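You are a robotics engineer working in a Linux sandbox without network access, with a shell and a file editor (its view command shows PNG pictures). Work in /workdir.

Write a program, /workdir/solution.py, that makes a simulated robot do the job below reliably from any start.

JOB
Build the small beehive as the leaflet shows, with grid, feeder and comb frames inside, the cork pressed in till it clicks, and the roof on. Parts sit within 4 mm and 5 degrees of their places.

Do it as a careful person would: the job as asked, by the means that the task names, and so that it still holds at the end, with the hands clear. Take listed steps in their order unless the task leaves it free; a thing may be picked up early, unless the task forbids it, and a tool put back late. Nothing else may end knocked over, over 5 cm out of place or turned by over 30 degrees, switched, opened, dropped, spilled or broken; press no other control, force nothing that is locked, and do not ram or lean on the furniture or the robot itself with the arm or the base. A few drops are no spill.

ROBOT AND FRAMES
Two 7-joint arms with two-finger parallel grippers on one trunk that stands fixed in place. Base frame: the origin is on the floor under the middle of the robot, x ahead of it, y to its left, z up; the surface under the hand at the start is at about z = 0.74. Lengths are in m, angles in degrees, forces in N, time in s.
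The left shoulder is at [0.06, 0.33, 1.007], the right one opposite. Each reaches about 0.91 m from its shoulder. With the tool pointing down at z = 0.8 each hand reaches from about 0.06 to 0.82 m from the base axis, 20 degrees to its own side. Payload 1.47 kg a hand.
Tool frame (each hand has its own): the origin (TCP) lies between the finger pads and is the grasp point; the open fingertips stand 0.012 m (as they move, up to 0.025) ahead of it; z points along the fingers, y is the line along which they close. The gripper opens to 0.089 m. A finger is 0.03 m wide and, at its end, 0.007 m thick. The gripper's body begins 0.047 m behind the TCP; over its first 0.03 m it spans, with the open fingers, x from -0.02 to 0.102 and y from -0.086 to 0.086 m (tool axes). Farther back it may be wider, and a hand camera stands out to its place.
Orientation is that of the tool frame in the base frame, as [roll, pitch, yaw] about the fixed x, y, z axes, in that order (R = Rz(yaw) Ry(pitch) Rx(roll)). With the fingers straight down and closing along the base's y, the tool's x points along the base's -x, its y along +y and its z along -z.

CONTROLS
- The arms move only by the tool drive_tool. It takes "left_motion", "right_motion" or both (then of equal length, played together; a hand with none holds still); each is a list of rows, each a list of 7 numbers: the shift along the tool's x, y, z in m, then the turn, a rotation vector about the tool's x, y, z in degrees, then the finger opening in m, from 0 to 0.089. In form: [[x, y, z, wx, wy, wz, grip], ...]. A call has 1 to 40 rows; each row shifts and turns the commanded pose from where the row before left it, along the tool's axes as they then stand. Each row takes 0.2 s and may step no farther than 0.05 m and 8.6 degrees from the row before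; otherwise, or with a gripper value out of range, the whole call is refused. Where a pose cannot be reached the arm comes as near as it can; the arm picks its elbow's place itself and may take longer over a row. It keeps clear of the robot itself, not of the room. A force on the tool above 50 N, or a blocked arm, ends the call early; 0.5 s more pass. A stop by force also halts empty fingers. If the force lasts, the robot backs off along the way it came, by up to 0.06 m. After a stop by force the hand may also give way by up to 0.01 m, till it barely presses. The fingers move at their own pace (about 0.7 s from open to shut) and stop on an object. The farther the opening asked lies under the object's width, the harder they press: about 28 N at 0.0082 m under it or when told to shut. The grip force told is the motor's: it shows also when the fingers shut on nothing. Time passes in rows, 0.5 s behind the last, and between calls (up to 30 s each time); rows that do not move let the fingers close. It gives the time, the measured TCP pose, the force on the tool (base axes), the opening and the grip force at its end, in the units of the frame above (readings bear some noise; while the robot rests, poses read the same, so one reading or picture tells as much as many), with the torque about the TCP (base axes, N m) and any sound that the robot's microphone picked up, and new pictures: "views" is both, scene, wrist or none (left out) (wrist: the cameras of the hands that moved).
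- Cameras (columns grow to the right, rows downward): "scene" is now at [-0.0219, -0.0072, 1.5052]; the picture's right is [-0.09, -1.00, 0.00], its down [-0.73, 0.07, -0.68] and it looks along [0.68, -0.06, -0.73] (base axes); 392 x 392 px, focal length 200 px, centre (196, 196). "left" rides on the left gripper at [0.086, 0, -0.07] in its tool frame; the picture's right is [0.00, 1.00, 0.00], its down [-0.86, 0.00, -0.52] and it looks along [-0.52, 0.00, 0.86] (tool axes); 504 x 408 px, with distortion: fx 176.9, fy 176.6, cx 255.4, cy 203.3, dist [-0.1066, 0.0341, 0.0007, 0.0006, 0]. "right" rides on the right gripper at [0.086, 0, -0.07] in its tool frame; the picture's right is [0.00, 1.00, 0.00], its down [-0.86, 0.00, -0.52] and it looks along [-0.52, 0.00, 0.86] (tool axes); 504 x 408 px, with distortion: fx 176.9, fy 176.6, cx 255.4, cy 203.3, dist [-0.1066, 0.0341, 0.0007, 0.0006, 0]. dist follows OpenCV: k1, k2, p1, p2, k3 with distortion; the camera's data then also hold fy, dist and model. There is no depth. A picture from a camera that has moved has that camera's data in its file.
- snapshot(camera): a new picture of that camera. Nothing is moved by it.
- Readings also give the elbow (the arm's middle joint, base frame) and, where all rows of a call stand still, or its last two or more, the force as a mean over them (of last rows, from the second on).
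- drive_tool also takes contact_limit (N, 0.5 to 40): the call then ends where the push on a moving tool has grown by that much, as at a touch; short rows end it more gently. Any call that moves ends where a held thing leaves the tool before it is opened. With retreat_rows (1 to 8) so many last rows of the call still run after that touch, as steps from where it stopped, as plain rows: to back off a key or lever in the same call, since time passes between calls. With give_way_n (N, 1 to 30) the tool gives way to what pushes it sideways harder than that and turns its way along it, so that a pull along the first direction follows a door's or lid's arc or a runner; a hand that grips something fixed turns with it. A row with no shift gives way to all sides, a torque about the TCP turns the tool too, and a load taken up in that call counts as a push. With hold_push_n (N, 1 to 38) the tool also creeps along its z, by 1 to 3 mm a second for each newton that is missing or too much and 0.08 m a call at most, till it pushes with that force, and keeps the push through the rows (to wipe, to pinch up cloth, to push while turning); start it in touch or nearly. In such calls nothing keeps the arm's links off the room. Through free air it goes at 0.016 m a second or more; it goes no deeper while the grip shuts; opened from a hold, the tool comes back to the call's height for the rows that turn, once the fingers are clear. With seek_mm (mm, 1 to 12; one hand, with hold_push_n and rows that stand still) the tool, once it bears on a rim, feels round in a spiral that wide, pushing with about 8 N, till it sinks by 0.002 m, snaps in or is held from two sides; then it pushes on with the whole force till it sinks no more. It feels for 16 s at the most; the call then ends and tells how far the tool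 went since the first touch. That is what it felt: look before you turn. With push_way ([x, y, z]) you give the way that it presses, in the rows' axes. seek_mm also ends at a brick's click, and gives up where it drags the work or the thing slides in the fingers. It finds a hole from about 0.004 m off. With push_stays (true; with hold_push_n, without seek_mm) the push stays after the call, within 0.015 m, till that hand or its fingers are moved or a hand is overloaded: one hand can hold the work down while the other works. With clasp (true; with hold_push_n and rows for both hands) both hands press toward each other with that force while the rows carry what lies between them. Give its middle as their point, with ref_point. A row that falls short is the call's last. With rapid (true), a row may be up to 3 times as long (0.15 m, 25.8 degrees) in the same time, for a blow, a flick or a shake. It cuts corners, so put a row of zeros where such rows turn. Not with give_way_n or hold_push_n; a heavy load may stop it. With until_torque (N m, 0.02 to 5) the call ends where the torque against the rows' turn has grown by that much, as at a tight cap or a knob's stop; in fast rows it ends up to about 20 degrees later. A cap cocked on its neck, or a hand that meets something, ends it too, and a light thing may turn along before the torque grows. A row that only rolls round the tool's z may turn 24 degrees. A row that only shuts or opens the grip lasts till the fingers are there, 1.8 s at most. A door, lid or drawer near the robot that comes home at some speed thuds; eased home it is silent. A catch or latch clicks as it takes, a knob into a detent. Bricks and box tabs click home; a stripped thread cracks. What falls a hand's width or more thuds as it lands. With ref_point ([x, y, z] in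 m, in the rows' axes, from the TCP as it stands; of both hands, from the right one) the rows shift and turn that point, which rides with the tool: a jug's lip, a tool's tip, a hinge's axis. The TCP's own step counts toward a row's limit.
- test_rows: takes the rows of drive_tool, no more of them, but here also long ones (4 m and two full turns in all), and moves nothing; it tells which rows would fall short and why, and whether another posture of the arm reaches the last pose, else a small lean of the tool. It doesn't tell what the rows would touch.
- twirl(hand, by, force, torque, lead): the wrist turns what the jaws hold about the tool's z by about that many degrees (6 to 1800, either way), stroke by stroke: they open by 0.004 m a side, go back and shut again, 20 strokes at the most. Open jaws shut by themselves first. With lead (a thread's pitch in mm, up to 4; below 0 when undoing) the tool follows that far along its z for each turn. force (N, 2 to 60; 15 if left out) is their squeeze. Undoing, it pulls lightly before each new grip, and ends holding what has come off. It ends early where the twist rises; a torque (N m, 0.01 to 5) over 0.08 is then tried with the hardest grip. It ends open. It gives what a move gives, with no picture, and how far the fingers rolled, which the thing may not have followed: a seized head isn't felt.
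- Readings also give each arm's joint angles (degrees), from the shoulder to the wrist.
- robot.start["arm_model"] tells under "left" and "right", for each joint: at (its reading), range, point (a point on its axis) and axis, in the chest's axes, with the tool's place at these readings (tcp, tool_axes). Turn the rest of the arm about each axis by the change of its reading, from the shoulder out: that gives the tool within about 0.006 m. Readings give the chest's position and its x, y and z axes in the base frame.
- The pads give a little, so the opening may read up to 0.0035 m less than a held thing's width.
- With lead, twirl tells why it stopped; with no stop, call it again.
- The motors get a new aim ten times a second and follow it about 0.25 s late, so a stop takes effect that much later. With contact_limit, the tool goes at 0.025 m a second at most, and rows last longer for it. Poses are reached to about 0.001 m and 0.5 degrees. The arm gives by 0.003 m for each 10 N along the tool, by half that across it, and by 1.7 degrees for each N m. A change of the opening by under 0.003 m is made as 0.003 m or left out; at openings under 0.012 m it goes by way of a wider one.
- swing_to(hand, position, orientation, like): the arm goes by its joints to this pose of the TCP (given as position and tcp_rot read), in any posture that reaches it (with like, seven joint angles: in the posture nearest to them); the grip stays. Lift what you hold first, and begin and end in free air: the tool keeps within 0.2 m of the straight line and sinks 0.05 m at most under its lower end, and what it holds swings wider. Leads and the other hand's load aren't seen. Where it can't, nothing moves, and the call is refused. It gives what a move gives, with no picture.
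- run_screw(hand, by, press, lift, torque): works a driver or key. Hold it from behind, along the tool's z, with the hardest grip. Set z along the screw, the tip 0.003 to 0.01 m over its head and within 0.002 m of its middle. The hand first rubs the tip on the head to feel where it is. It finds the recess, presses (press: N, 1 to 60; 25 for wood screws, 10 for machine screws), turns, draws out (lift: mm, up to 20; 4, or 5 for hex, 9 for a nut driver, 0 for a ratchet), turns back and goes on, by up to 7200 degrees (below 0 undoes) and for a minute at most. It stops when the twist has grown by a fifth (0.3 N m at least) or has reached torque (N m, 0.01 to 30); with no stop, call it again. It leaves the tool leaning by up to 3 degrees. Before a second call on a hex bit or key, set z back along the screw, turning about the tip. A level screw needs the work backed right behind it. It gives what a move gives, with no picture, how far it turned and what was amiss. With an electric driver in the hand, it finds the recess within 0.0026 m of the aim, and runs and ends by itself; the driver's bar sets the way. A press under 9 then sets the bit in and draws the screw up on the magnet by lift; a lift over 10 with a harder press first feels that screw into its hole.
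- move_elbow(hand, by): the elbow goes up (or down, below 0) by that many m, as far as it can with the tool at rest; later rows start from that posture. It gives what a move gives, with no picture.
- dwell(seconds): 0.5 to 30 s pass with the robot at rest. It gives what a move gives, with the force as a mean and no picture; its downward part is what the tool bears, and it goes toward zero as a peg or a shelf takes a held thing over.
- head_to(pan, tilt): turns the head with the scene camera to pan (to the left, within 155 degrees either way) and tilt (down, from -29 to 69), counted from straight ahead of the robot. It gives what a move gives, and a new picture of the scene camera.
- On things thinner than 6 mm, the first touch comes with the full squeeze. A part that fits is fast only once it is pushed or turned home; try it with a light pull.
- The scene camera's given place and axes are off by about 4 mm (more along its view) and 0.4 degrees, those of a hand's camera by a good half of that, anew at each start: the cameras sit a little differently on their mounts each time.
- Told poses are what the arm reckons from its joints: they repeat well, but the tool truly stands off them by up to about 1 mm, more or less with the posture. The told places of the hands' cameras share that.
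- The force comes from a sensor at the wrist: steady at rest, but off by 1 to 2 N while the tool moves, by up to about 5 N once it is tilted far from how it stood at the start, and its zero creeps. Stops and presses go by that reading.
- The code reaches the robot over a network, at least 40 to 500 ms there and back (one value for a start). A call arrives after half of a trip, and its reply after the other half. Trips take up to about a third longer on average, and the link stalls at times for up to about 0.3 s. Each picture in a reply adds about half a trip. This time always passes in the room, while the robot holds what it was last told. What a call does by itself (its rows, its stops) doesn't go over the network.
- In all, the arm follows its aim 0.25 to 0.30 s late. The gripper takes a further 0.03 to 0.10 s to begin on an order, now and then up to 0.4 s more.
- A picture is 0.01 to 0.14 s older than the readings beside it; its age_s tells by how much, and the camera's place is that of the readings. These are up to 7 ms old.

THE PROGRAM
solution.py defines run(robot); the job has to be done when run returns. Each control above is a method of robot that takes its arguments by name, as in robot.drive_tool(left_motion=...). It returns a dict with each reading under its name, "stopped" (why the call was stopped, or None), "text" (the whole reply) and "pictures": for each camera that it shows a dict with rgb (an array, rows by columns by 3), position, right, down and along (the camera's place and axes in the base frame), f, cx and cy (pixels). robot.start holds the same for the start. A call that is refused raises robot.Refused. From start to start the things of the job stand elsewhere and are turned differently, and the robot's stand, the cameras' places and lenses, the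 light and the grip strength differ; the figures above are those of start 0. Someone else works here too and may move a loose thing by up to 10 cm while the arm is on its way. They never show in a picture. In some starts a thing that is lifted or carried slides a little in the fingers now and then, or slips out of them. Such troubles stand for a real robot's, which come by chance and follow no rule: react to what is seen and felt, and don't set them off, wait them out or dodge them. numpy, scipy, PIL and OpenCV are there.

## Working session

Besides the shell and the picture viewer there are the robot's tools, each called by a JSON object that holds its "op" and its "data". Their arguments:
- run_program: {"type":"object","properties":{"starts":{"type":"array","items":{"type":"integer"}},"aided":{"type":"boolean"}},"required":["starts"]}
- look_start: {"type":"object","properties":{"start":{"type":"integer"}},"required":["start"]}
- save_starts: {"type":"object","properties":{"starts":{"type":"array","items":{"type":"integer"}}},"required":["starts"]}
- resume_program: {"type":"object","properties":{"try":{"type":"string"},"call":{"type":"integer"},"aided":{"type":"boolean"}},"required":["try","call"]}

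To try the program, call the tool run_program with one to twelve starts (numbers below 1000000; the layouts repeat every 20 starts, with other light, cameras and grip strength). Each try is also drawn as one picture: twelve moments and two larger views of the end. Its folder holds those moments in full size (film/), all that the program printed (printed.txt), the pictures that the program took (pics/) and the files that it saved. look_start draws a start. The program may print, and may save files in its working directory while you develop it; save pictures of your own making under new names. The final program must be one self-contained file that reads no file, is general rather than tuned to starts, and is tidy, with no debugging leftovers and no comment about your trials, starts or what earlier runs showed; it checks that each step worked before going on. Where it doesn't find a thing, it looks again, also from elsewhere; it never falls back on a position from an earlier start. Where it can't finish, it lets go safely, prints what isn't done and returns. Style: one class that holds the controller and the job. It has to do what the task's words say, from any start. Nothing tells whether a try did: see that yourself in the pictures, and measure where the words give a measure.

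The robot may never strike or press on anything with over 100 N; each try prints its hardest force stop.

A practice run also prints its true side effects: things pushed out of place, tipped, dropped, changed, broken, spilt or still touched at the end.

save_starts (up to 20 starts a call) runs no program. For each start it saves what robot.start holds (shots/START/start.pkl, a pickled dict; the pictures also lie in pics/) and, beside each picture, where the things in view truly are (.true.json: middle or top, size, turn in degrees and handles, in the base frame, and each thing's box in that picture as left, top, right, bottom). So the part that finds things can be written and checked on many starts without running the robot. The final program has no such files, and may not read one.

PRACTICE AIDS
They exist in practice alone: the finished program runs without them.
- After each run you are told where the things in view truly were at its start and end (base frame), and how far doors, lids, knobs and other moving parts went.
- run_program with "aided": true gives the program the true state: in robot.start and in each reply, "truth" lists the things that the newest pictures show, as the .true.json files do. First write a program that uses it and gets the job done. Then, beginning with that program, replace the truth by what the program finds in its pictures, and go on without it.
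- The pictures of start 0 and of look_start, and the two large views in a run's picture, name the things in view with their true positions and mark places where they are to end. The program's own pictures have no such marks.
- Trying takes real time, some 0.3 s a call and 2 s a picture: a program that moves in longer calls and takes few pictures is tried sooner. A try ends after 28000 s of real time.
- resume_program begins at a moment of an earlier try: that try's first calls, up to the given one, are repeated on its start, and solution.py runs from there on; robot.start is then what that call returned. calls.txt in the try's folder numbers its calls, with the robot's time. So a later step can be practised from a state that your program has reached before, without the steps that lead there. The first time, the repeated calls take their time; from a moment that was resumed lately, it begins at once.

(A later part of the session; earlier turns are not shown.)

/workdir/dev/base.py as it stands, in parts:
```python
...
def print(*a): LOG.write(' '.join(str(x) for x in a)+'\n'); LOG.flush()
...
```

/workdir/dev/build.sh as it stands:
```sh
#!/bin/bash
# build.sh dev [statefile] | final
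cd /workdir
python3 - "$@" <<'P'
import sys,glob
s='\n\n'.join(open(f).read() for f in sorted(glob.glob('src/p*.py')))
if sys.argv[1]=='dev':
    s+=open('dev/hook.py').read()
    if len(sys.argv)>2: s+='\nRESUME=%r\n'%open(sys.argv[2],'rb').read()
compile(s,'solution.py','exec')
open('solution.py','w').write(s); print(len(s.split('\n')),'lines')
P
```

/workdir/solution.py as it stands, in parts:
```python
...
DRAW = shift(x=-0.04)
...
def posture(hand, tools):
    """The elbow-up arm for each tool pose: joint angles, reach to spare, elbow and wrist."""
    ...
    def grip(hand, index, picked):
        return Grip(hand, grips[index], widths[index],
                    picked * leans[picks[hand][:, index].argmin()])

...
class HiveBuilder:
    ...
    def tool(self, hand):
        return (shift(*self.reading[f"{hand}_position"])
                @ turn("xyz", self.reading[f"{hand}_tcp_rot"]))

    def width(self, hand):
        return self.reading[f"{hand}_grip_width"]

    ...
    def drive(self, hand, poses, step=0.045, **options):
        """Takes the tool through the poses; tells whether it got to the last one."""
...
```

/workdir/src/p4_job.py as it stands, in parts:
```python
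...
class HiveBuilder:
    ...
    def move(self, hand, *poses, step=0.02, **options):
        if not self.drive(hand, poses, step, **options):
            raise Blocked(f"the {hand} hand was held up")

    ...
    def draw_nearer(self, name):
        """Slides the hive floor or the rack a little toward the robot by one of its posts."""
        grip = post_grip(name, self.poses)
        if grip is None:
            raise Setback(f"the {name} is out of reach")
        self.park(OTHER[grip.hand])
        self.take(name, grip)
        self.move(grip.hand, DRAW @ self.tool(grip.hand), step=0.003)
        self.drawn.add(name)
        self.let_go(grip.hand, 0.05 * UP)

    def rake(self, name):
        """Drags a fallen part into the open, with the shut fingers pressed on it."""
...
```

{"op": "run_program", "data": {"starts": [110,111,112,113,114,115,116,117,118,119]}}

```text
start 110: the program ran to its end; ended at 913 s after 472 calls; force stops 0; side effects: none; picture: runs/041_start110/film.png
truly, at the start (base frame, m): hive floor middle [0.566, -0.017, 0.807], turned -101.0 degrees; yellow hive wall middle [0.554, 0.302, 0.8], turned -75.0 degrees; blue hive wall middle [0.615, 0.318, 0.8], turned -75.0 degrees; white hive wall middle [0.458, 0.395, 0.8], turned -75.0 degrees; white hive wall middle [0.495, 0.252, 0.8], turned -75.0 degrees; red queen grid middle [0.394, 0.378, 0.799], turned -75.0 degrees; comb frame middle [0.432, 0.235, 0.796], turned -75.0 degrees; comb frame middle [0.33, 0.361, 0.796], turned -75.0 degrees; comb frame middle [0.372, 0.219, 0.796], turned -76.0 degrees; green entrance gate middle [0.323, 0.196, 0.754], turned 105.0 degrees; bee feeder middle [0.366, -0.091, 0.782], turned -140.0 degrees; inner cover middle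 [0.383, -0.273, 0.753], turned -89.0 degrees; hive roof middle [0.563, -0.333, 0.775], turned -89.0 degrees; cork middle [0.337, 0.09, 0.752], turned 122.0 degrees; panel board middle [0.477, 0.323, 0.771], turned -75.0 degrees; leaflet middle [0.822, -0.056, 0.873], turned -89.0 degrees
truly, at the end (base frame, m): hive floor middle [0.566, -0.016, 0.807], turned -101.0 degrees; yellow hive wall middle [0.519, -0.007, 0.8], turned -101.0 degrees; white hive wall middle [0.562, -0.12, 0.8], turned 169.0 degrees; green entrance gate middle [0.511, 0.036, 0.788], turned -101.0 degrees; hive roof middle [0.582, -0.019, 0.87], turned -102.0 degrees; panel board middle [0.477, 0.323, 0.771], turned -75.0 degrees
The hive is built.

start 111: the program ran to its end; ended at 1159 s after 540 calls; force stops 0; side effects: none; picture: runs/041_start111/film.png
truly, at the start (base frame, m): hive floor middle [0.647, -0.112, 0.807], turned 84.0 degrees; yellow hive wall middle [0.632, 0.176, 0.8], turned -84.0 degrees; blue hive wall middle [0.695, 0.182, 0.8], turned -84.0 degrees; white hive wall middle [0.551, 0.282, 0.8], turned -84.0 degrees; white hive wall middle [0.567, 0.134, 0.8], turned -84.0 degrees; red queen grid middle [0.485, 0.274, 0.799], turned -84.0 degrees; comb frame middle [0.501, 0.127, 0.796], turned -84.0 degrees; comb frame middle [0.419, 0.267, 0.796], turned -84.0 degrees; comb frame middle [0.435, 0.12, 0.796], turned -84.0 degrees; green entrance gate middle [0.729, 0.061, 0.754], turned -69.0 degrees; bee feeder middle [0.473, -0.072, 0.782], turned 13.0 degrees; inner cover middle [0.439, -0.434, 0.753], turned -90.0 degrees; hive roof middle [0.735, -0.463, 0.775], turned 22.0 degrees; cork middle [0.499, -0.177, 0.752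], turned 110.0 degrees; panel board middle [0.559, 0.208, 0.771], turned -84.0 degrees
truly, at the end (base frame, m): hive floor middle [0.615, -0.109, 0.807], turned 87.0 degrees; blue hive wall middle [0.54, -0.104, 0.8], turned 87.0 degrees; white hive wall middle [0.606, -0.006, 0.8], turned 177.0 degrees; hive roof middle [0.599, -0.107, 0.87], turned 87.0 degrees
The hive is built.

start 112: the program ran to its end; ended at 1807 s after 743 calls; force stops 0; side effects: none; picture: runs/041_start112/film.png
truly, at the start (base frame, m): hive floor middle [0.639, -0.125, 0.807], turned 162.0 degrees; yellow hive wall middle [0.653, 0.219, 0.8], turned -80.0 degrees; blue hive wall middle [0.716, 0.23, 0.8], turned -80.0 degrees; white hive wall middle [0.565, 0.318, 0.8], turned -80.0 degrees; white hive wall middle [0.592, 0.173, 0.8], turned -80.0 degrees; red queen grid middle [0.5, 0.306, 0.799], turned -80.0 degrees; comb frame middle [0.527, 0.161, 0.796], turned -80.0 degrees; comb frame middle [0.435, 0.295, 0.796], turned -80.0 degrees; comb frame middle [0.462, 0.149, 0.796], turned -80.0 degrees; green entrance gate middle [0.653, 0.436, 0.745], turned 74.0 degrees; bee feeder middle [0.444, -0.027, 0.782], turned 16.0 degrees; inner cover middle [0.446, -0.424, 0.753], turned -87.0 degrees; hive roof middle [0.681, -0.462, 0.775], turned 171.0 degrees; cork middle [0.431, -0.181, 0.752], turned 28.0 degrees
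truly, at the end (base frame, m): hive floor middle [0.475, 0.406, 0.824], turned -126.0 degrees; yellow hive wall middle [0.437, 0.434, 0.811], turned -126.0 degrees; blue hive wall middle [0.537, 0.364, 0.826], turned -126.0 degrees; white hive wall middle [0.547, 0.48, 0.808], turned -35.0 degrees; white hive wall middle [0.428, 0.315, 0.83], turned -35.0 degrees; red queen grid middle [0.469, 0.371, 0.822], turned -35.0 degrees; comb frame middle [0.506, 0.426, 0.819], turned -35.0 degrees; comb frame middle [0.527, 0.455, 0.815], turned -35.0 degrees; comb frame middle [0.485, 0.397, 0.822], turned -35.0 degrees; green entrance gate middle [0.689, 0.49, 0.745], turned 33.0 degrees; bee feeder middle [0.45, 0.347, 0.822], turned 55.0 degrees; inner cover middle [0.446, -0.424, 0.753], turned -87.0 degrees; hive roof middle [0.681, -0.462, 0.775], turned 171.0 degrees; cork middle [0.431, -0.181, 0.752], turned 28.0 degrees
Setback: the blue wall has left the fingers.
Setback: the left hand was held up.
Setback: the hive has left the fingers.
Setback: the hive or the gate is not to be seen.
Setback: the hive or the gate is not to be seen.
Setback: the hive or the gate is not to be seen.
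Setback: the hive or the gate is not to be seen.
Setback: the hive or the gate is not to be seen.
Setback: the hive or the gate is not to be seen.
Stopped: the gate could not be built in. Not done: gate, cover, cork, roof.

start 113: the program ran to its end; ended at 1088 s after 523 calls; force stops 0; side effects: none; picture: runs/041_start113/film.png
truly, at the start (base frame, m): hive floor middle [0.6, -0.1, 0.807], turned -90.0 degrees; yellow hive wall middle [0.669, 0.219, 0.8], turned -82.0 degrees; blue hive wall middle [0.732, 0.228, 0.8], turned -82.0 degrees; white hive wall middle [0.585, 0.322, 0.8], turned -82.0 degrees; white hive wall middle [0.605, 0.176, 0.8], turned -82.0 degrees; red queen grid middle [0.519, 0.313, 0.799], turned -82.0 degrees; comb frame middle [0.54, 0.167, 0.796], turned -82.0 degrees; comb frame middle [0.454, 0.304, 0.796], turned -82.0 degrees; comb frame middle [0.474, 0.158, 0.796], turned -82.0 degrees; green entrance gate middle [0.676, 0.421, 0.75], turned 104.0 degrees; bee feeder middle [0.432, -0.148, 0.782], turned 2.0 degrees; inner cover middle [0.447, -0.419, 0.753], turned -97.0 degrees; hive roof middle [0.664, -0.448, 0.775], turned -83.0 degrees; cork middle [0.764, -0.199, 0.752], turned 58.0 degrees; panel board middle [0.595, 0.249, 0.771], turned -82.0 degrees
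truly, at the end (base frame, m): hive floor middle [0.6, -0.1, 0.807], turned -90.0 degrees; yellow hive wall middle [0.552, -0.1, 0.8], turned -90.0 degrees; white hive wall middle [0.615, 0.002, 0.8], turned -180.0 degrees; white hive wall middle [0.616, -0.202, 0.8], turned 0.0 degrees; green entrance gate middle [0.536, -0.06, 0.788], turned -90.0 degrees; hive roof middle [0.616, -0.101, 0.87], turned -90.0 degrees
The hive is built.

start 114: the program ran to its end; ended at 957 s after 489 calls; force stops 0; side effects: none; picture: runs/041_start114/film.png
truly, at the start (base frame, m): hive floor middle [0.643, -0.125, 0.807], turned -97.0 degrees; yellow hive wall middle [0.634, 0.16, 0.8], turned -90.0 degrees; blue hive wall middle [0.698, 0.16, 0.8], turned -90.0 degrees; white hive wall middle [0.565, 0.274, 0.8], turned -90.0 degrees; white hive wall middle [0.565, 0.126, 0.8], turned -90.0 degrees; red queen grid middle [0.499, 0.274, 0.799], turned -90.0 degrees; comb frame middle [0.499, 0.126, 0.796], turned -90.0 degrees; comb frame middle [0.433, 0.274, 0.796], turned -90.0 degrees; comb frame middle [0.433, 0.126, 0.796], turned -90.0 degrees; green entrance gate middle [0.526, 0.4, 0.745], turned 7.0 degrees; bee feeder middle [0.407, -0.188, 0.782], turned 67.0 degrees; inner cover middle [0.457, -0.389, 0.753], turned -102.0 degrees; hive roof middle [0.656, -0.402, 0.775], turned -91.0 degrees; cork middle [0.497, -0.09, 0.752], turned -148.0 degrees; panel board middle [0.565, 0.2, 0.771], turned -90.0 degrees
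truly, at the end (base frame, m): hive floor middle [0.643, -0.124, 0.807], turned -97.0 degrees; yellow hive wall middle [0.595, -0.117, 0.8], turned -97.0 degrees; white hive wall middle [0.67, -0.025, 0.8], turned 173.0 degrees; green entrance gate middle [0.585, -0.075, 0.788], turned -97.0 degrees; hive roof middle [0.659, -0.127, 0.87], turned -97.0 degrees
The hive is built.

start 115: the program ran to its end; ended at 1179 s after 566 calls; force stops 0; side effects: none; picture: runs/041_start115/film.png
truly, at the start (base frame, m): hive floor middle [0.537, -0.12, 0.807], turned 88.0 degrees; yellow hive wall middle [0.534, 0.16, 0.8], turned -90.0 degrees; blue hive wall middle [0.598, 0.16, 0.8], turned -90.0 degrees; white hive wall middle [0.465, 0.274, 0.8], turned -90.0 degrees; white hive wall middle [0.465, 0.126, 0.8], turned -90.0 degrees; red queen grid middle [0.399, 0.274, 0.799], turned -90.0 degrees; comb frame middle [0.399, 0.126, 0.796], turned -90.0 degrees; comb frame middle [0.333, 0.274, 0.796], turned -90.0 degrees; comb frame middle [0.333, 0.126, 0.796], turned -90.0 degrees; green entrance gate middle [0.519, 0.391, 0.745], turned -147.0 degrees; bee feeder middle [0.321, -0.17, 0.782], turned 166.0 degrees; inner cover middle [0.347, -0.455, 0.753], turned -98.0 degrees; hive roof middle [0.548, -0.435, 0.775], turned -85.0 degrees; cork middle [0.394, -0.092, 0.752], turned -73.0 degrees; panel board middle [0.465, 0.2, 0.771], turned -90.0 degrees; leaflet middle [0.784, -0.232, 0.873], turned -87.0 degrees
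truly, at the end (base frame, m): hive floor middle [0.537, -0.12, 0.807], turned 88.0 degrees; blue hive wall middle [0.463, -0.117, 0.8], turned 88.0 degrees; hive roof middle [0.523, -0.119, 0.87], turned -92.0 degrees
Setback: the white wall 2 has left the fingers.
Setback: the cover has left the fingers.
The hive is built.

start 116: the program ran to its end; ended at 1097 s after 510 calls; force stops 0; side effects: none; picture: runs/041_start116/film.png
truly, at the start (base frame, m): hive floor middle [0.52, -0.063, 0.807], turned 73.0 degrees; yellow hive wall middle [0.544, 0.204, 0.8], turned -89.0 degrees; blue hive wall middle [0.607, 0.204, 0.8], turned -89.0 degrees; white hive wall middle [0.474, 0.317, 0.8], turned -89.0 degrees; white hive wall middle [0.475, 0.169, 0.8], turned -89.0 degrees; red queen grid middle [0.408, 0.317, 0.799], turned -89.0 degrees; comb frame middle [0.409, 0.169, 0.796], turned -89.0 degrees; comb frame middle [0.342, 0.316, 0.796], turned -89.0 degrees; comb frame middle [0.343, 0.168, 0.796], turned -89.0 degrees; green entrance gate middle [0.403, 0.434, 0.745], turned 173.0 degrees; bee feeder middle [0.322, -0.126, 0.782], turned -110.0 degrees; inner cover middle [0.35, -0.404, 0.753], turned -96.0 degrees; hive roof middle [0.545, -0.382, 0.775], turned -98.0 degrees; cork middle [0.333, -0.25, 0.752], turned 132.0 degrees; panel board middle [0.474, 0.243, 0.771], turned -89.0 degrees; leaflet middle [0.808, -0.144, 0.873], turned -84.0 degrees
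truly, at the end (base frame, m): hive floor middle [0.521, -0.063, 0.807], turned 72.0 degrees; blue hive wall middle [0.451, -0.04, 0.8], turned 72.0 degrees; white hive wall middle [0.476, -0.156, 0.8], turned 162.0 degrees; hive roof middle [0.508, -0.059, 0.87], turned -107.0 degrees
Setback: the roof is not where it was.
The hive is built.

start 117: the program ran to its end; ended at 891 s after 473 calls; force stops 0; side effects: none; picture: runs/041_start117/film.png
truly, at the start (base frame, m): hive floor middle [0.52, -0.129, 0.807], turned -98.0 degrees; yellow hive wall middle [0.542, 0.153, 0.8], turned -90.0 degrees; blue hive wall middle [0.606, 0.154, 0.8], turned -90.0 degrees; white hive wall middle [0.472, 0.267, 0.8], turned -90.0 degrees; white hive wall middle [0.473, 0.119, 0.8], turned -90.0 degrees; red queen grid middle [0.406, 0.266, 0.799], turned -90.0 degrees; comb frame middle [0.407, 0.118, 0.796], turned -90.0 degrees; comb frame middle [0.34, 0.266, 0.796], turned -90.0 degrees; comb frame middle [0.341, 0.118, 0.796], turned -90.0 degrees; green entrance gate middle [0.626, 0.34, 0.755], turned 30.0 degrees; bee feeder middle [0.299, -0.044, 0.782], turned 8.0 degrees; inner cover middle [0.379, -0.395, 0.753], turned -86.0 degrees; hive roof middle [0.628, -0.457, 0.775], turned 4.0 degrees; cork middle [0.377, -0.228, 0.752], turned -173.0 degrees; panel board middle [0.473, 0.193, 0.771], turned -90.0 degrees
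truly, at the end (base frame, m): hive floor middle [0.521, -0.129, 0.807], turned -98.0 degrees; yellow hive wall middle [0.473, -0.122, 0.8], turned -98.0 degrees; green entrance gate middle [0.463, -0.08, 0.788], turned -98.0 degrees; hive roof middle [0.536, -0.131, 0.87], turned 82.0 degrees
The hive is built.

start 118: the program ran to its end; ended at 1040 s after 525 calls; force stops 0; side effects: none; picture: runs/041_start118/film.png
truly, at the start (base frame, m): hive floor middle [0.583, -0.156, 0.807], turned 82.0 degrees; yellow hive wall middle [0.584, 0.11, 0.8], turned -90.0 degrees; blue hive wall middle [0.648, 0.11, 0.8], turned -90.0 degrees; white hive wall middle [0.515, 0.224, 0.8], turned -90.0 degrees; white hive wall middle [0.515, 0.076, 0.8], turned -90.0 degrees; red queen grid middle [0.449, 0.224, 0.799], turned -90.0 degrees; comb frame middle [0.449, 0.076, 0.796], turned -90.0 degrees; comb frame middle [0.383, 0.224, 0.796], turned -90.0 degrees; comb frame middle [0.383, 0.076, 0.796], turned -90.0 degrees; green entrance gate middle [0.652, 0.337, 0.745], turned -127.0 degrees; bee feeder middle [0.33, -0.098, 0.782], turned -177.0 degrees; inner cover middle [0.396, -0.374, 0.753], turned -90.0 degrees; hive roof middle [0.621, -0.448, 0.775], turned -95.0 degrees; cork middle [0.427, -0.19, 0.752], turned 92.0 degrees; panel board middle [0.515, 0.15, 0.771], turned -90.0 degrees
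truly, at the end (base frame, m): hive floor middle [0.587, -0.156, 0.807], turned 84.0 degrees; blue hive wall middle [0.513, -0.146, 0.8], turned 83.0 degrees; white hive wall middle [0.559, -0.255, 0.8], turned 174.0 degrees; white hive wall middle [0.583, -0.053, 0.8], turned 174.0 degrees; hive roof middle [0.572, -0.155, 0.87], turned -96.0 degrees
Setback: the frame 3 has left the fingers.
The hive is built.

start 119: the program ran to its end; ended at 1055 s after 535 calls; force stops 0; side effects: none; picture: runs/041_start119/film.png
truly, at the start (base frame, m): hive floor middle [0.482, -0.029, 0.807], turned -91.0 degrees; yellow hive wall middle [0.519, 0.22, 0.8], turned -93.0 degrees; blue hive wall middle [0.582, 0.217, 0.8], turned -93.0 degrees; white hive wall middle [0.456, 0.338, 0.8], turned -93.0 degrees; white hive wall middle [0.448, 0.19, 0.8], turned -93.0 degrees; red queen grid middle [0.39, 0.341, 0.799], turned -93.0 degrees; comb frame middle [0.382, 0.194, 0.796], turned -93.0 degrees; comb frame middle [0.324, 0.345, 0.796], turned -93.0 degrees; comb frame middle [0.316, 0.197, 0.796], turned -93.0 degrees; bee feeder middle [0.303, -0.166, 0.782], turned 73.0 degrees; inner cover middle [0.354, -0.372, 0.753], turned -100.0 degrees; hive roof middle [0.57, -0.431, 0.775], turned -84.0 degrees; cork middle [0.244, 0.11, 0.752], turned 133.0 degrees; panel board middle [0.452, 0.264, 0.771], turned -93.0 degrees; leaflet middle [0.754, -0.049, 0.873], turned -91.0 degrees
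truly, at the end (base frame, m): hive floor middle [0.482, -0.032, 0.807], turned -92.0 degrees; yellow hive wall middle [0.435, -0.031, 0.8], turned -92.0 degrees; white hive wall middle [0.495, -0.135, 0.8], turned 178.0 degrees; green entrance gate middle [0.42, 0.009, 0.788], turned -92.0 degrees; hive roof middle [0.498, -0.032, 0.87], turned -92.0 degrees; panel board middle [0.452, 0.264, 0.771], turned -93.0 degrees
Setback: the frame 1 has left the fingers.
The hive is built.
```

```bash
cd /workdir; ls runs/041_start112; ls runs/041_start112/pics | wc -l; cat runs/041_start112/printed.txt; cat dev/pv.py; sed -n 365,440p runs/041_start112/calls.txt | tr '\n' ';'
```

```text
calls.txt
film
film.png
pics
printed.txt
solution.py
516
Setback: the blue wall has left the fingers.
Setback: the left hand was held up.
Setback: the hive has left the fingers.
Setback: the hive or the gate is not to be seen.
Setback: the hive or the gate is not to be seen.
Setback: the hive or the gate is not to be seen.
Setback: the hive or the gate is not to be seen.
Setback: the hive or the gate is not to be seen.
Setback: the hive or the gate is not to be seen.
Stopped: the gate could not be built in. Not done: gate, cover, cork, roof.
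"""pv.py run cols [x,y,z,half] 469r ...: pictures of a final run, whole or cropped about a point"""
import sys,json,vis,cv2,numpy as np
ims=[]; X=None
for a in sys.argv[3:]:
    if ',' in a: *X,h=map(float,a.split(',')); h=int(h); continue
    b=f"/workdir/runs/{sys.argv[1]}/pics/{int(a[:-1]):03d}_{dict(l='left',r='right',S='scene')[a[-1]]}"
    im=cv2.imread(b+'.png')[...,::-1]; p=json.load(open(b+'.json'))
    if X: im=cv2.resize(cv2.getRectSubPix(np.ascontiguousarray(im),(2*h,2*h),tuple(vis.proj(p,X).tolist())),(240,240),interpolation=cv2.INTER_CUBIC)
    else: im=cv2.resize(im,(378,306))
    im=np.ascontiguousarray(im if a[-1]=='S' else im[::-1,::-1]); cv2.putText(im,a,(3,14),0,.5,(255,255,0)); ims.append(im)
vis.save('a',vis.grid(ims,int(sys.argv[2])))
365 781.5 s snapshot;366 783.7 s drive_tool;367 785.9 s drive_tool;368 786.1 s snapshot;369 786.5 s snapshot;370 790.3 s drive_tool;371 793.4 s swing_to;372 799.4 s drive_tool;373 801.0 s drive_tool;374 804.2 s swing_to;375 807.1 s swing_to;376 809.4 s swing_to;377 813.1 s drive_tool;378 813.3 s snapshot;379 815.2 s drive_tool;380 817.4 s drive_tool;381 817.7 s snapshot;382 821.0 s drive_tool;383 822.4 s drive_tool;384 825.9 s drive_tool;385 829.5 s drive_tool;386 830.9 s drive_tool;387 833.0 s swing_to;388 834.2 s head_to;389 834.7 s snapshot;390 837.2 s swing_to;391 837.4 s snapshot;392 840.2 s swing_to;393 840.4 s snapshot;394 842.7 s swing_to;395 843.0 s snapshot;396 846.9 s swing_to;397 847.2 s snapshot;398 850.9 s swing_to;399 854.6 s swing_to;400 854.8 s snapshot;401 857.8 s drive_tool;402 860.2 s swing_to;403 865.9 s swing_to;404 867.9 s drive_tool;405 869.5 s drive_tool;406 872.0 s swing_to;407 873.2 s head_to;408 873.6 s snapshot;409 876.8 s swing_to;410 879.0 s swing_to;411 879.3 s snapshot;412 882.0 s swing_to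;413 882.3 s snapshot;414 884.6 s swing_to;415 884.9 s snapshot;416 888.1 s swing_to;417 888.3 s snapshot;418 892.1 s swing_to;419 895.7 s swing_to;420 896.0 s snapshot;421 899.0 s drive_tool;422 902.2 s swing_to;423 903.7 s swing_to;424 904.0 s snapshot;425 906.7 s swing_to;426 907.0 s snapshot;427 909.3 s swing_to;428 909.6 s snapshot;429 912.7 s swing_to;430 913.0 s snapshot;431 916.8 s swing_to;432 920.4 s swing_to;433 920.7 s snapshot;434 923.6 s drive_tool;435 926.7 s swing_to;436 958.1 s head_to;437 958.4 s snapshot;438 962.5 s swing_to;439 965.6 s swing_to;440 966.0 s snapshot;
```

View /workdir/runs/041_start112/film.png

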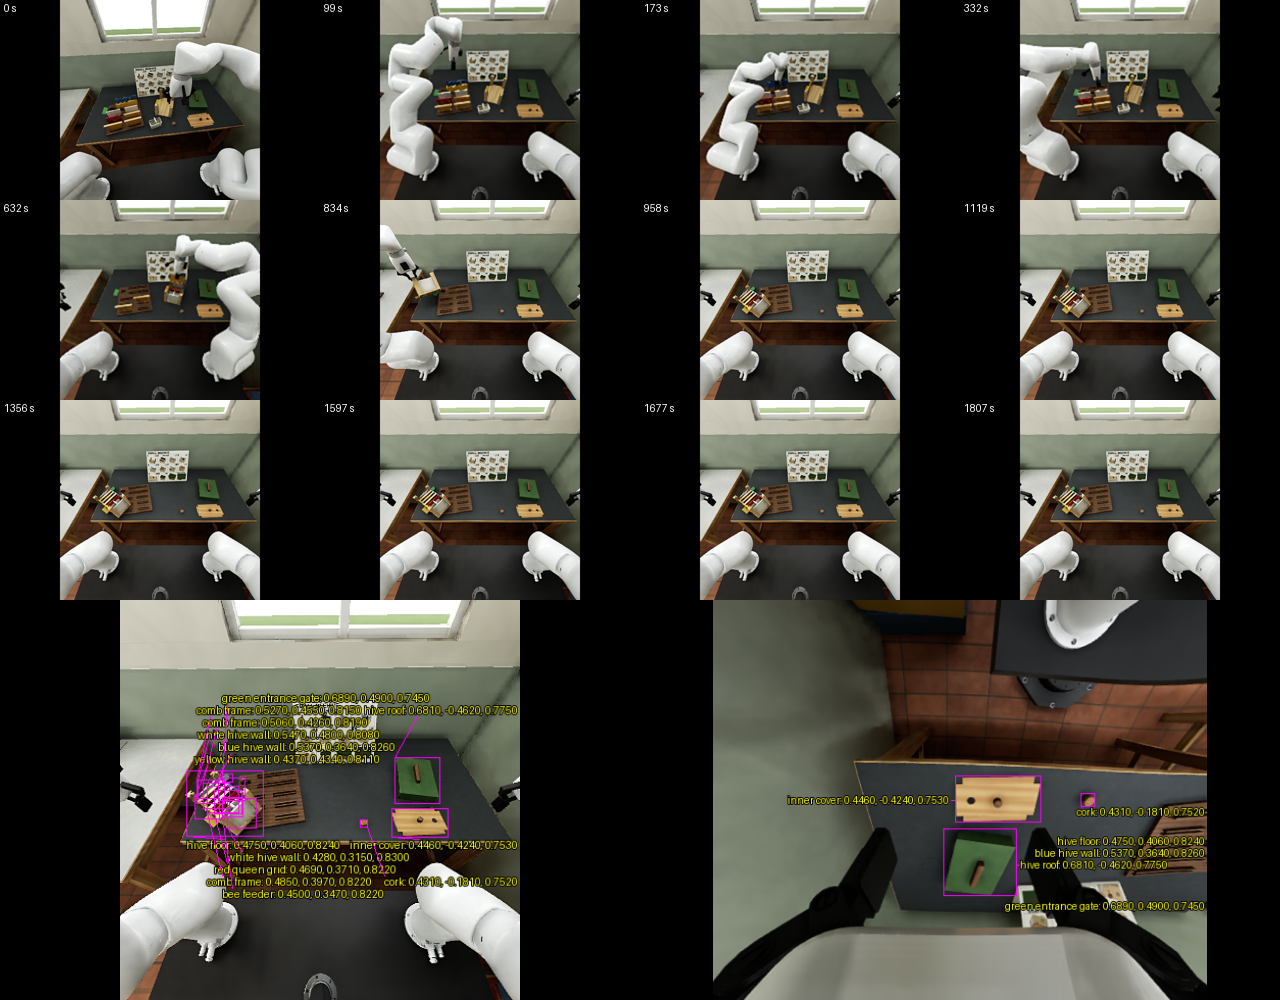

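```bash
cd /workdir; dev/build.sh final; cat >> solution.py <<'P'


def run(robot):
    b=HiveBuilder(robot); b.opening['left']=0.0
    print(b.reading['left_position'],b.reading['left_tcp_rot'],b.reading['left_joint angles'],b.reading['left_force'],b.width('left'), posture('left',b.tool('left'))['joints'].round())
    print(b.drive('left',[DRAW@b.tool('left')],0.003))
    print(b.reading['text'])
P
```

```text
1945 lines
```

{"op": "resume_program", "data": {"try": "041_start112", "call": 383, "aided": true}}

```text
start 112: the program ran to its end; ended at 825 s after 1 calls; force stops 0; side effects: hive floor is still touched; picture: runs/042_start112/film.png
truly, at the start (base frame, m): hive floor middle [0.639, -0.125, 0.807], turned 162.0 degrees; yellow hive wall middle [0.653, 0.219, 0.8], turned -80.0 degrees; blue hive wall middle [0.716, 0.23, 0.8], turned -80.0 degrees; white hive wall middle [0.565, 0.318, 0.8], turned -80.0 degrees; white hive wall middle [0.592, 0.173, 0.8], turned -80.0 degrees; red queen grid middle [0.5, 0.306, 0.799], turned -80.0 degrees; comb frame middle [0.527, 0.161, 0.796], turned -80.0 degrees; comb frame middle [0.435, 0.295, 0.796], turned -80.0 degrees; comb frame middle [0.462, 0.149, 0.796], turned -80.0 degrees; green entrance gate middle [0.653, 0.436, 0.745], turned 74.0 degrees; bee feeder middle [0.444, -0.027, 0.782], turned 16.0 degrees; inner cover middle [0.446, -0.424, 0.753], turned -87.0 degrees; hive roof middle [0.681, -0.462, 0.775], turned 171.0 degrees; cork middle [0.431, -0.181, 0.752], turned 28.0 degrees
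truly, at the end (base frame, m): hive floor middle [0.607, -0.117, 0.807], turned 164.0 degrees; yellow hive wall middle [0.62, -0.071, 0.8], turned 164.0 degrees; blue hive wall middle [0.587, -0.189, 0.8], turned 164.0 degrees; white hive wall middle [0.702, -0.16, 0.8], turned -106.0 degrees; white hive wall middle [0.506, -0.103, 0.8], turned -106.0 degrees; red queen grid middle [0.571, -0.121, 0.799], turned -105.0 degrees; comb frame middle [0.635, -0.14, 0.804], turned -105.0 degrees; comb frame middle [0.669, -0.15, 0.804], turned -105.0 degrees; comb frame middle [0.6, -0.131, 0.804], turned -105.0 degrees; green entrance gate middle [0.653, 0.436, 0.745], turned 74.0 degrees; bee feeder middle [0.539, -0.114, 0.797], turned -15.0 degrees; inner cover middle [0.446, -0.424, 0.753], turned -87.0 degrees; hive roof middle [0.681, -0.462, 0.775], turned 171.0 degrees; cork middle [0.431, -0.181, 0.752], turned 28.0 degrees; panel board middle [0.578, 0.246, 0.771], turned -80.0 degrees; leaflet middle [0.916, -0.072, 0.873], turned -88.0 degrees
[0.5563, -0.047, 0.8788] [179.5, -0.2, -17.8] [35.9, 34.1, 1.6, 84.4, -0.6, 61.2, 19.7] [-0.4, -0.8, 1.1] 0.026 [37. 34. -0. 84.  0. 61. 19.]
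False
time_s: 824.5
left_position: [0.5212, -0.0431, 0.8788]
left_tcp_rot: [179.7, -0.2, -16.5]
left_force: [4.8, 1.6, 0.5]
left_moment: [0.02, -0.23, 0.57]
left_grip_width: 0.026
left_grasp_force: 28.0
left_joint angles: [37.4, 28.1, 1.8, 93.9, -0.7, 57.7, 22.9]
left_elbow: [0.2049, 0.2169, 1.2411]
right_position: [0.3001, -0.5192, 1.0598]
right_tcp_rot: [179.9, 0.1, -148.4]
right_force: [-0.2, 0.0, 0.6]
right_moment: [0.02, -0.03, 0.0]
right_grip_width: 0.0883
right_grasp_force: 0.1
right_joint angles: [-38.5, -33.9, 0.1, 132.2, 0.2, 81.8, 109.9]
right_elbow: [-0.0341, -0.2549, 1.2789]
left joints allow a turn about the tool's z of: [230.0, -180.0]
chest position: [-0.0, -0.0, 1.0069]
chest axes: [[1.0, 0.0, -0.0001], [0.0, 1.0, 0.0], [0.0001, 0.0, 1.0]]
head pan, tilt: [-0.1, 52.0]
```

```bash
cd /workdir; python3 - <<'P'
f='src/p4_job.py'
s=open(f).read()
old='''        self.move(grip.hand, DRAW @ self.tool(grip.hand), step=0.003)
        self.drawn.add(name)
'''
new='''        self.drawn.add(name)
        with contextlib.suppress(Blocked):
            self.drive(grip.hand, [DRAW @ self.tool(grip.hand)], 0.003)
'''
assert old in s
open(f,'w').write(s.replace(old,new))
P
dev/build.sh final; cp solution.py dev/final_v3.py; dev/build.sh dev; df -h /workdir | tail -1; du -sh runs; cat dev/sm.sh
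```

```text
1946 lines
2041 lines
/dev/vda        252G   13G   69G  16% /
11G	runs
#!/bin/bash
# short summary of run logs
for d in "$@"; do echo "== $d"; grep -E 'SETBACK|END|Trace|Error|  ! |INPLACE.*False' $d/log.txt | grep -vE '\. !|heard: snap' | sed -E "s/END \[.*('[a-z 0-9]+')\]/END \1/; s/out of reach, approached as far as the arm can//; s/; the commanded pose.*//" | cut -c1-170 | head -${N:-12}; grep ' lower ' $d/log.txt | awk '{print $4($5=="wall"?$6:$5)}' | sed 's/from//' | uniq -c | awk '$1>1{printf "%s:%s ",$2,$1}'; echo; done
```

{"op": "run_program", "data": {"starts": [132,120,121,122,123,124,125,126,127,128,129,131], "aided": true}}

```text
start 132: the simulator could not run this start; take another

start 120: the simulator could not run this start; take another

start 121: the simulator could not run this start; take another

start 122: the simulator could not run this start; take another

start 123: the simulator could not run this start; take another

start 124: the simulator could not run this start; take another

start 125: the simulator could not run this start; take another

start 126: the simulator could not run this start; take another

start 127: the simulator could not run this start; take another

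start 128: the simulator could not run this start; take another

start 129: the simulator could not run this start; take another

start 131: the simulator could not run this start; take another
```

```bash
cd /workdir; free -m; df -h /tmp /workdir | cat; ls runs | tail -4; ls -la runs/043* 2>/dev/null | head; ps aux --sort=-%mem | head -5 | cut -c1-200; python3 -c "import solution; print('imports')"; rm -f log.txt; ls
```

```text
               total        used        free      shared  buff/cache   available
Mem:            3984         331        3691          13         171        3653
Swap:              0           0           0
Filesystem      Size  Used Avail Use% Mounted on
/dev/vda        252G   13G   69G  16% /
/dev/vda        252G   13G   69G  16% /
041_start117
041_start118
041_start119
042_start112
USER       PID %CPU %MEM    VSZ   RSS TTY      STAT START   TIME COMMAND
root         1  0.3  0.3  68316 15240 ?        S<Ll  2026   5:24 /process_api --firecracker-init --addr 0.0.0.0:2024 --max-ws-buffer-size 32768 --block-local-connections --log-vsock-port 5002 --contro
agent      450  0.0  0.1   6148  5144 ?        Ss    2026   0:01 bash /dev/fd/3
agent    14361  0.0  0.1   7112  4204 ?        R    05:33   0:00 ps aux --sort=-%mem
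imports
dev
pics
runs
shots
solution.py
src
start0
view
```

{"op": "run_program", "data": {"starts": [152], "aided": true}}

```text
start 152: the program ran to its end; ended at 1022 s after 523 calls; force stops 0; side effects: none; picture: runs/044_start152/film.png
truly, at the start (base frame, m): hive floor middle [0.639, -0.125, 0.807], turned 162.0 degrees; yellow hive wall middle [0.653, 0.219, 0.8], turned -80.0 degrees; blue hive wall middle [0.716, 0.23, 0.8], turned -80.0 degrees; white hive wall middle [0.565, 0.318, 0.8], turned -80.0 degrees; white hive wall middle [0.592, 0.173, 0.8], turned -80.0 degrees; red queen grid middle [0.5, 0.306, 0.799], turned -80.0 degrees; comb frame middle [0.527, 0.161, 0.796], turned -80.0 degrees; comb frame middle [0.435, 0.294, 0.796], turned -80.0 degrees; comb frame middle [0.462, 0.149, 0.796], turned -80.0 degrees; green entrance gate middle [0.653, 0.436, 0.745], turned 74.0 degrees; bee feeder middle [0.444, -0.027, 0.782], turned 16.0 degrees; inner cover middle [0.446, -0.424, 0.753], turned -87.0 degrees; hive roof middle [0.681, -0.462, 0.775], turned 171.0 degrees; cork middle [0.431, -0.181, 0.752], turned 28.0 degrees; panel board middle [0.578, 0.246, 0.771], turned -80.0 degrees
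truly, at the end (base frame, m): hive floor middle [0.606, -0.121, 0.807], turned 164.0 degrees; yellow hive wall middle [0.619, -0.074, 0.8], turned 164.0 degrees; blue hive wall middle [0.586, -0.193, 0.8], turned 164.0 degrees; white hive wall middle [0.504, -0.107, 0.8], turned -106.0 degrees; green entrance gate middle [0.661, -0.071, 0.788], turned 164.0 degrees; hive roof middle [0.602, -0.135, 0.87], turned 164.0 degrees
The hive is built.
```

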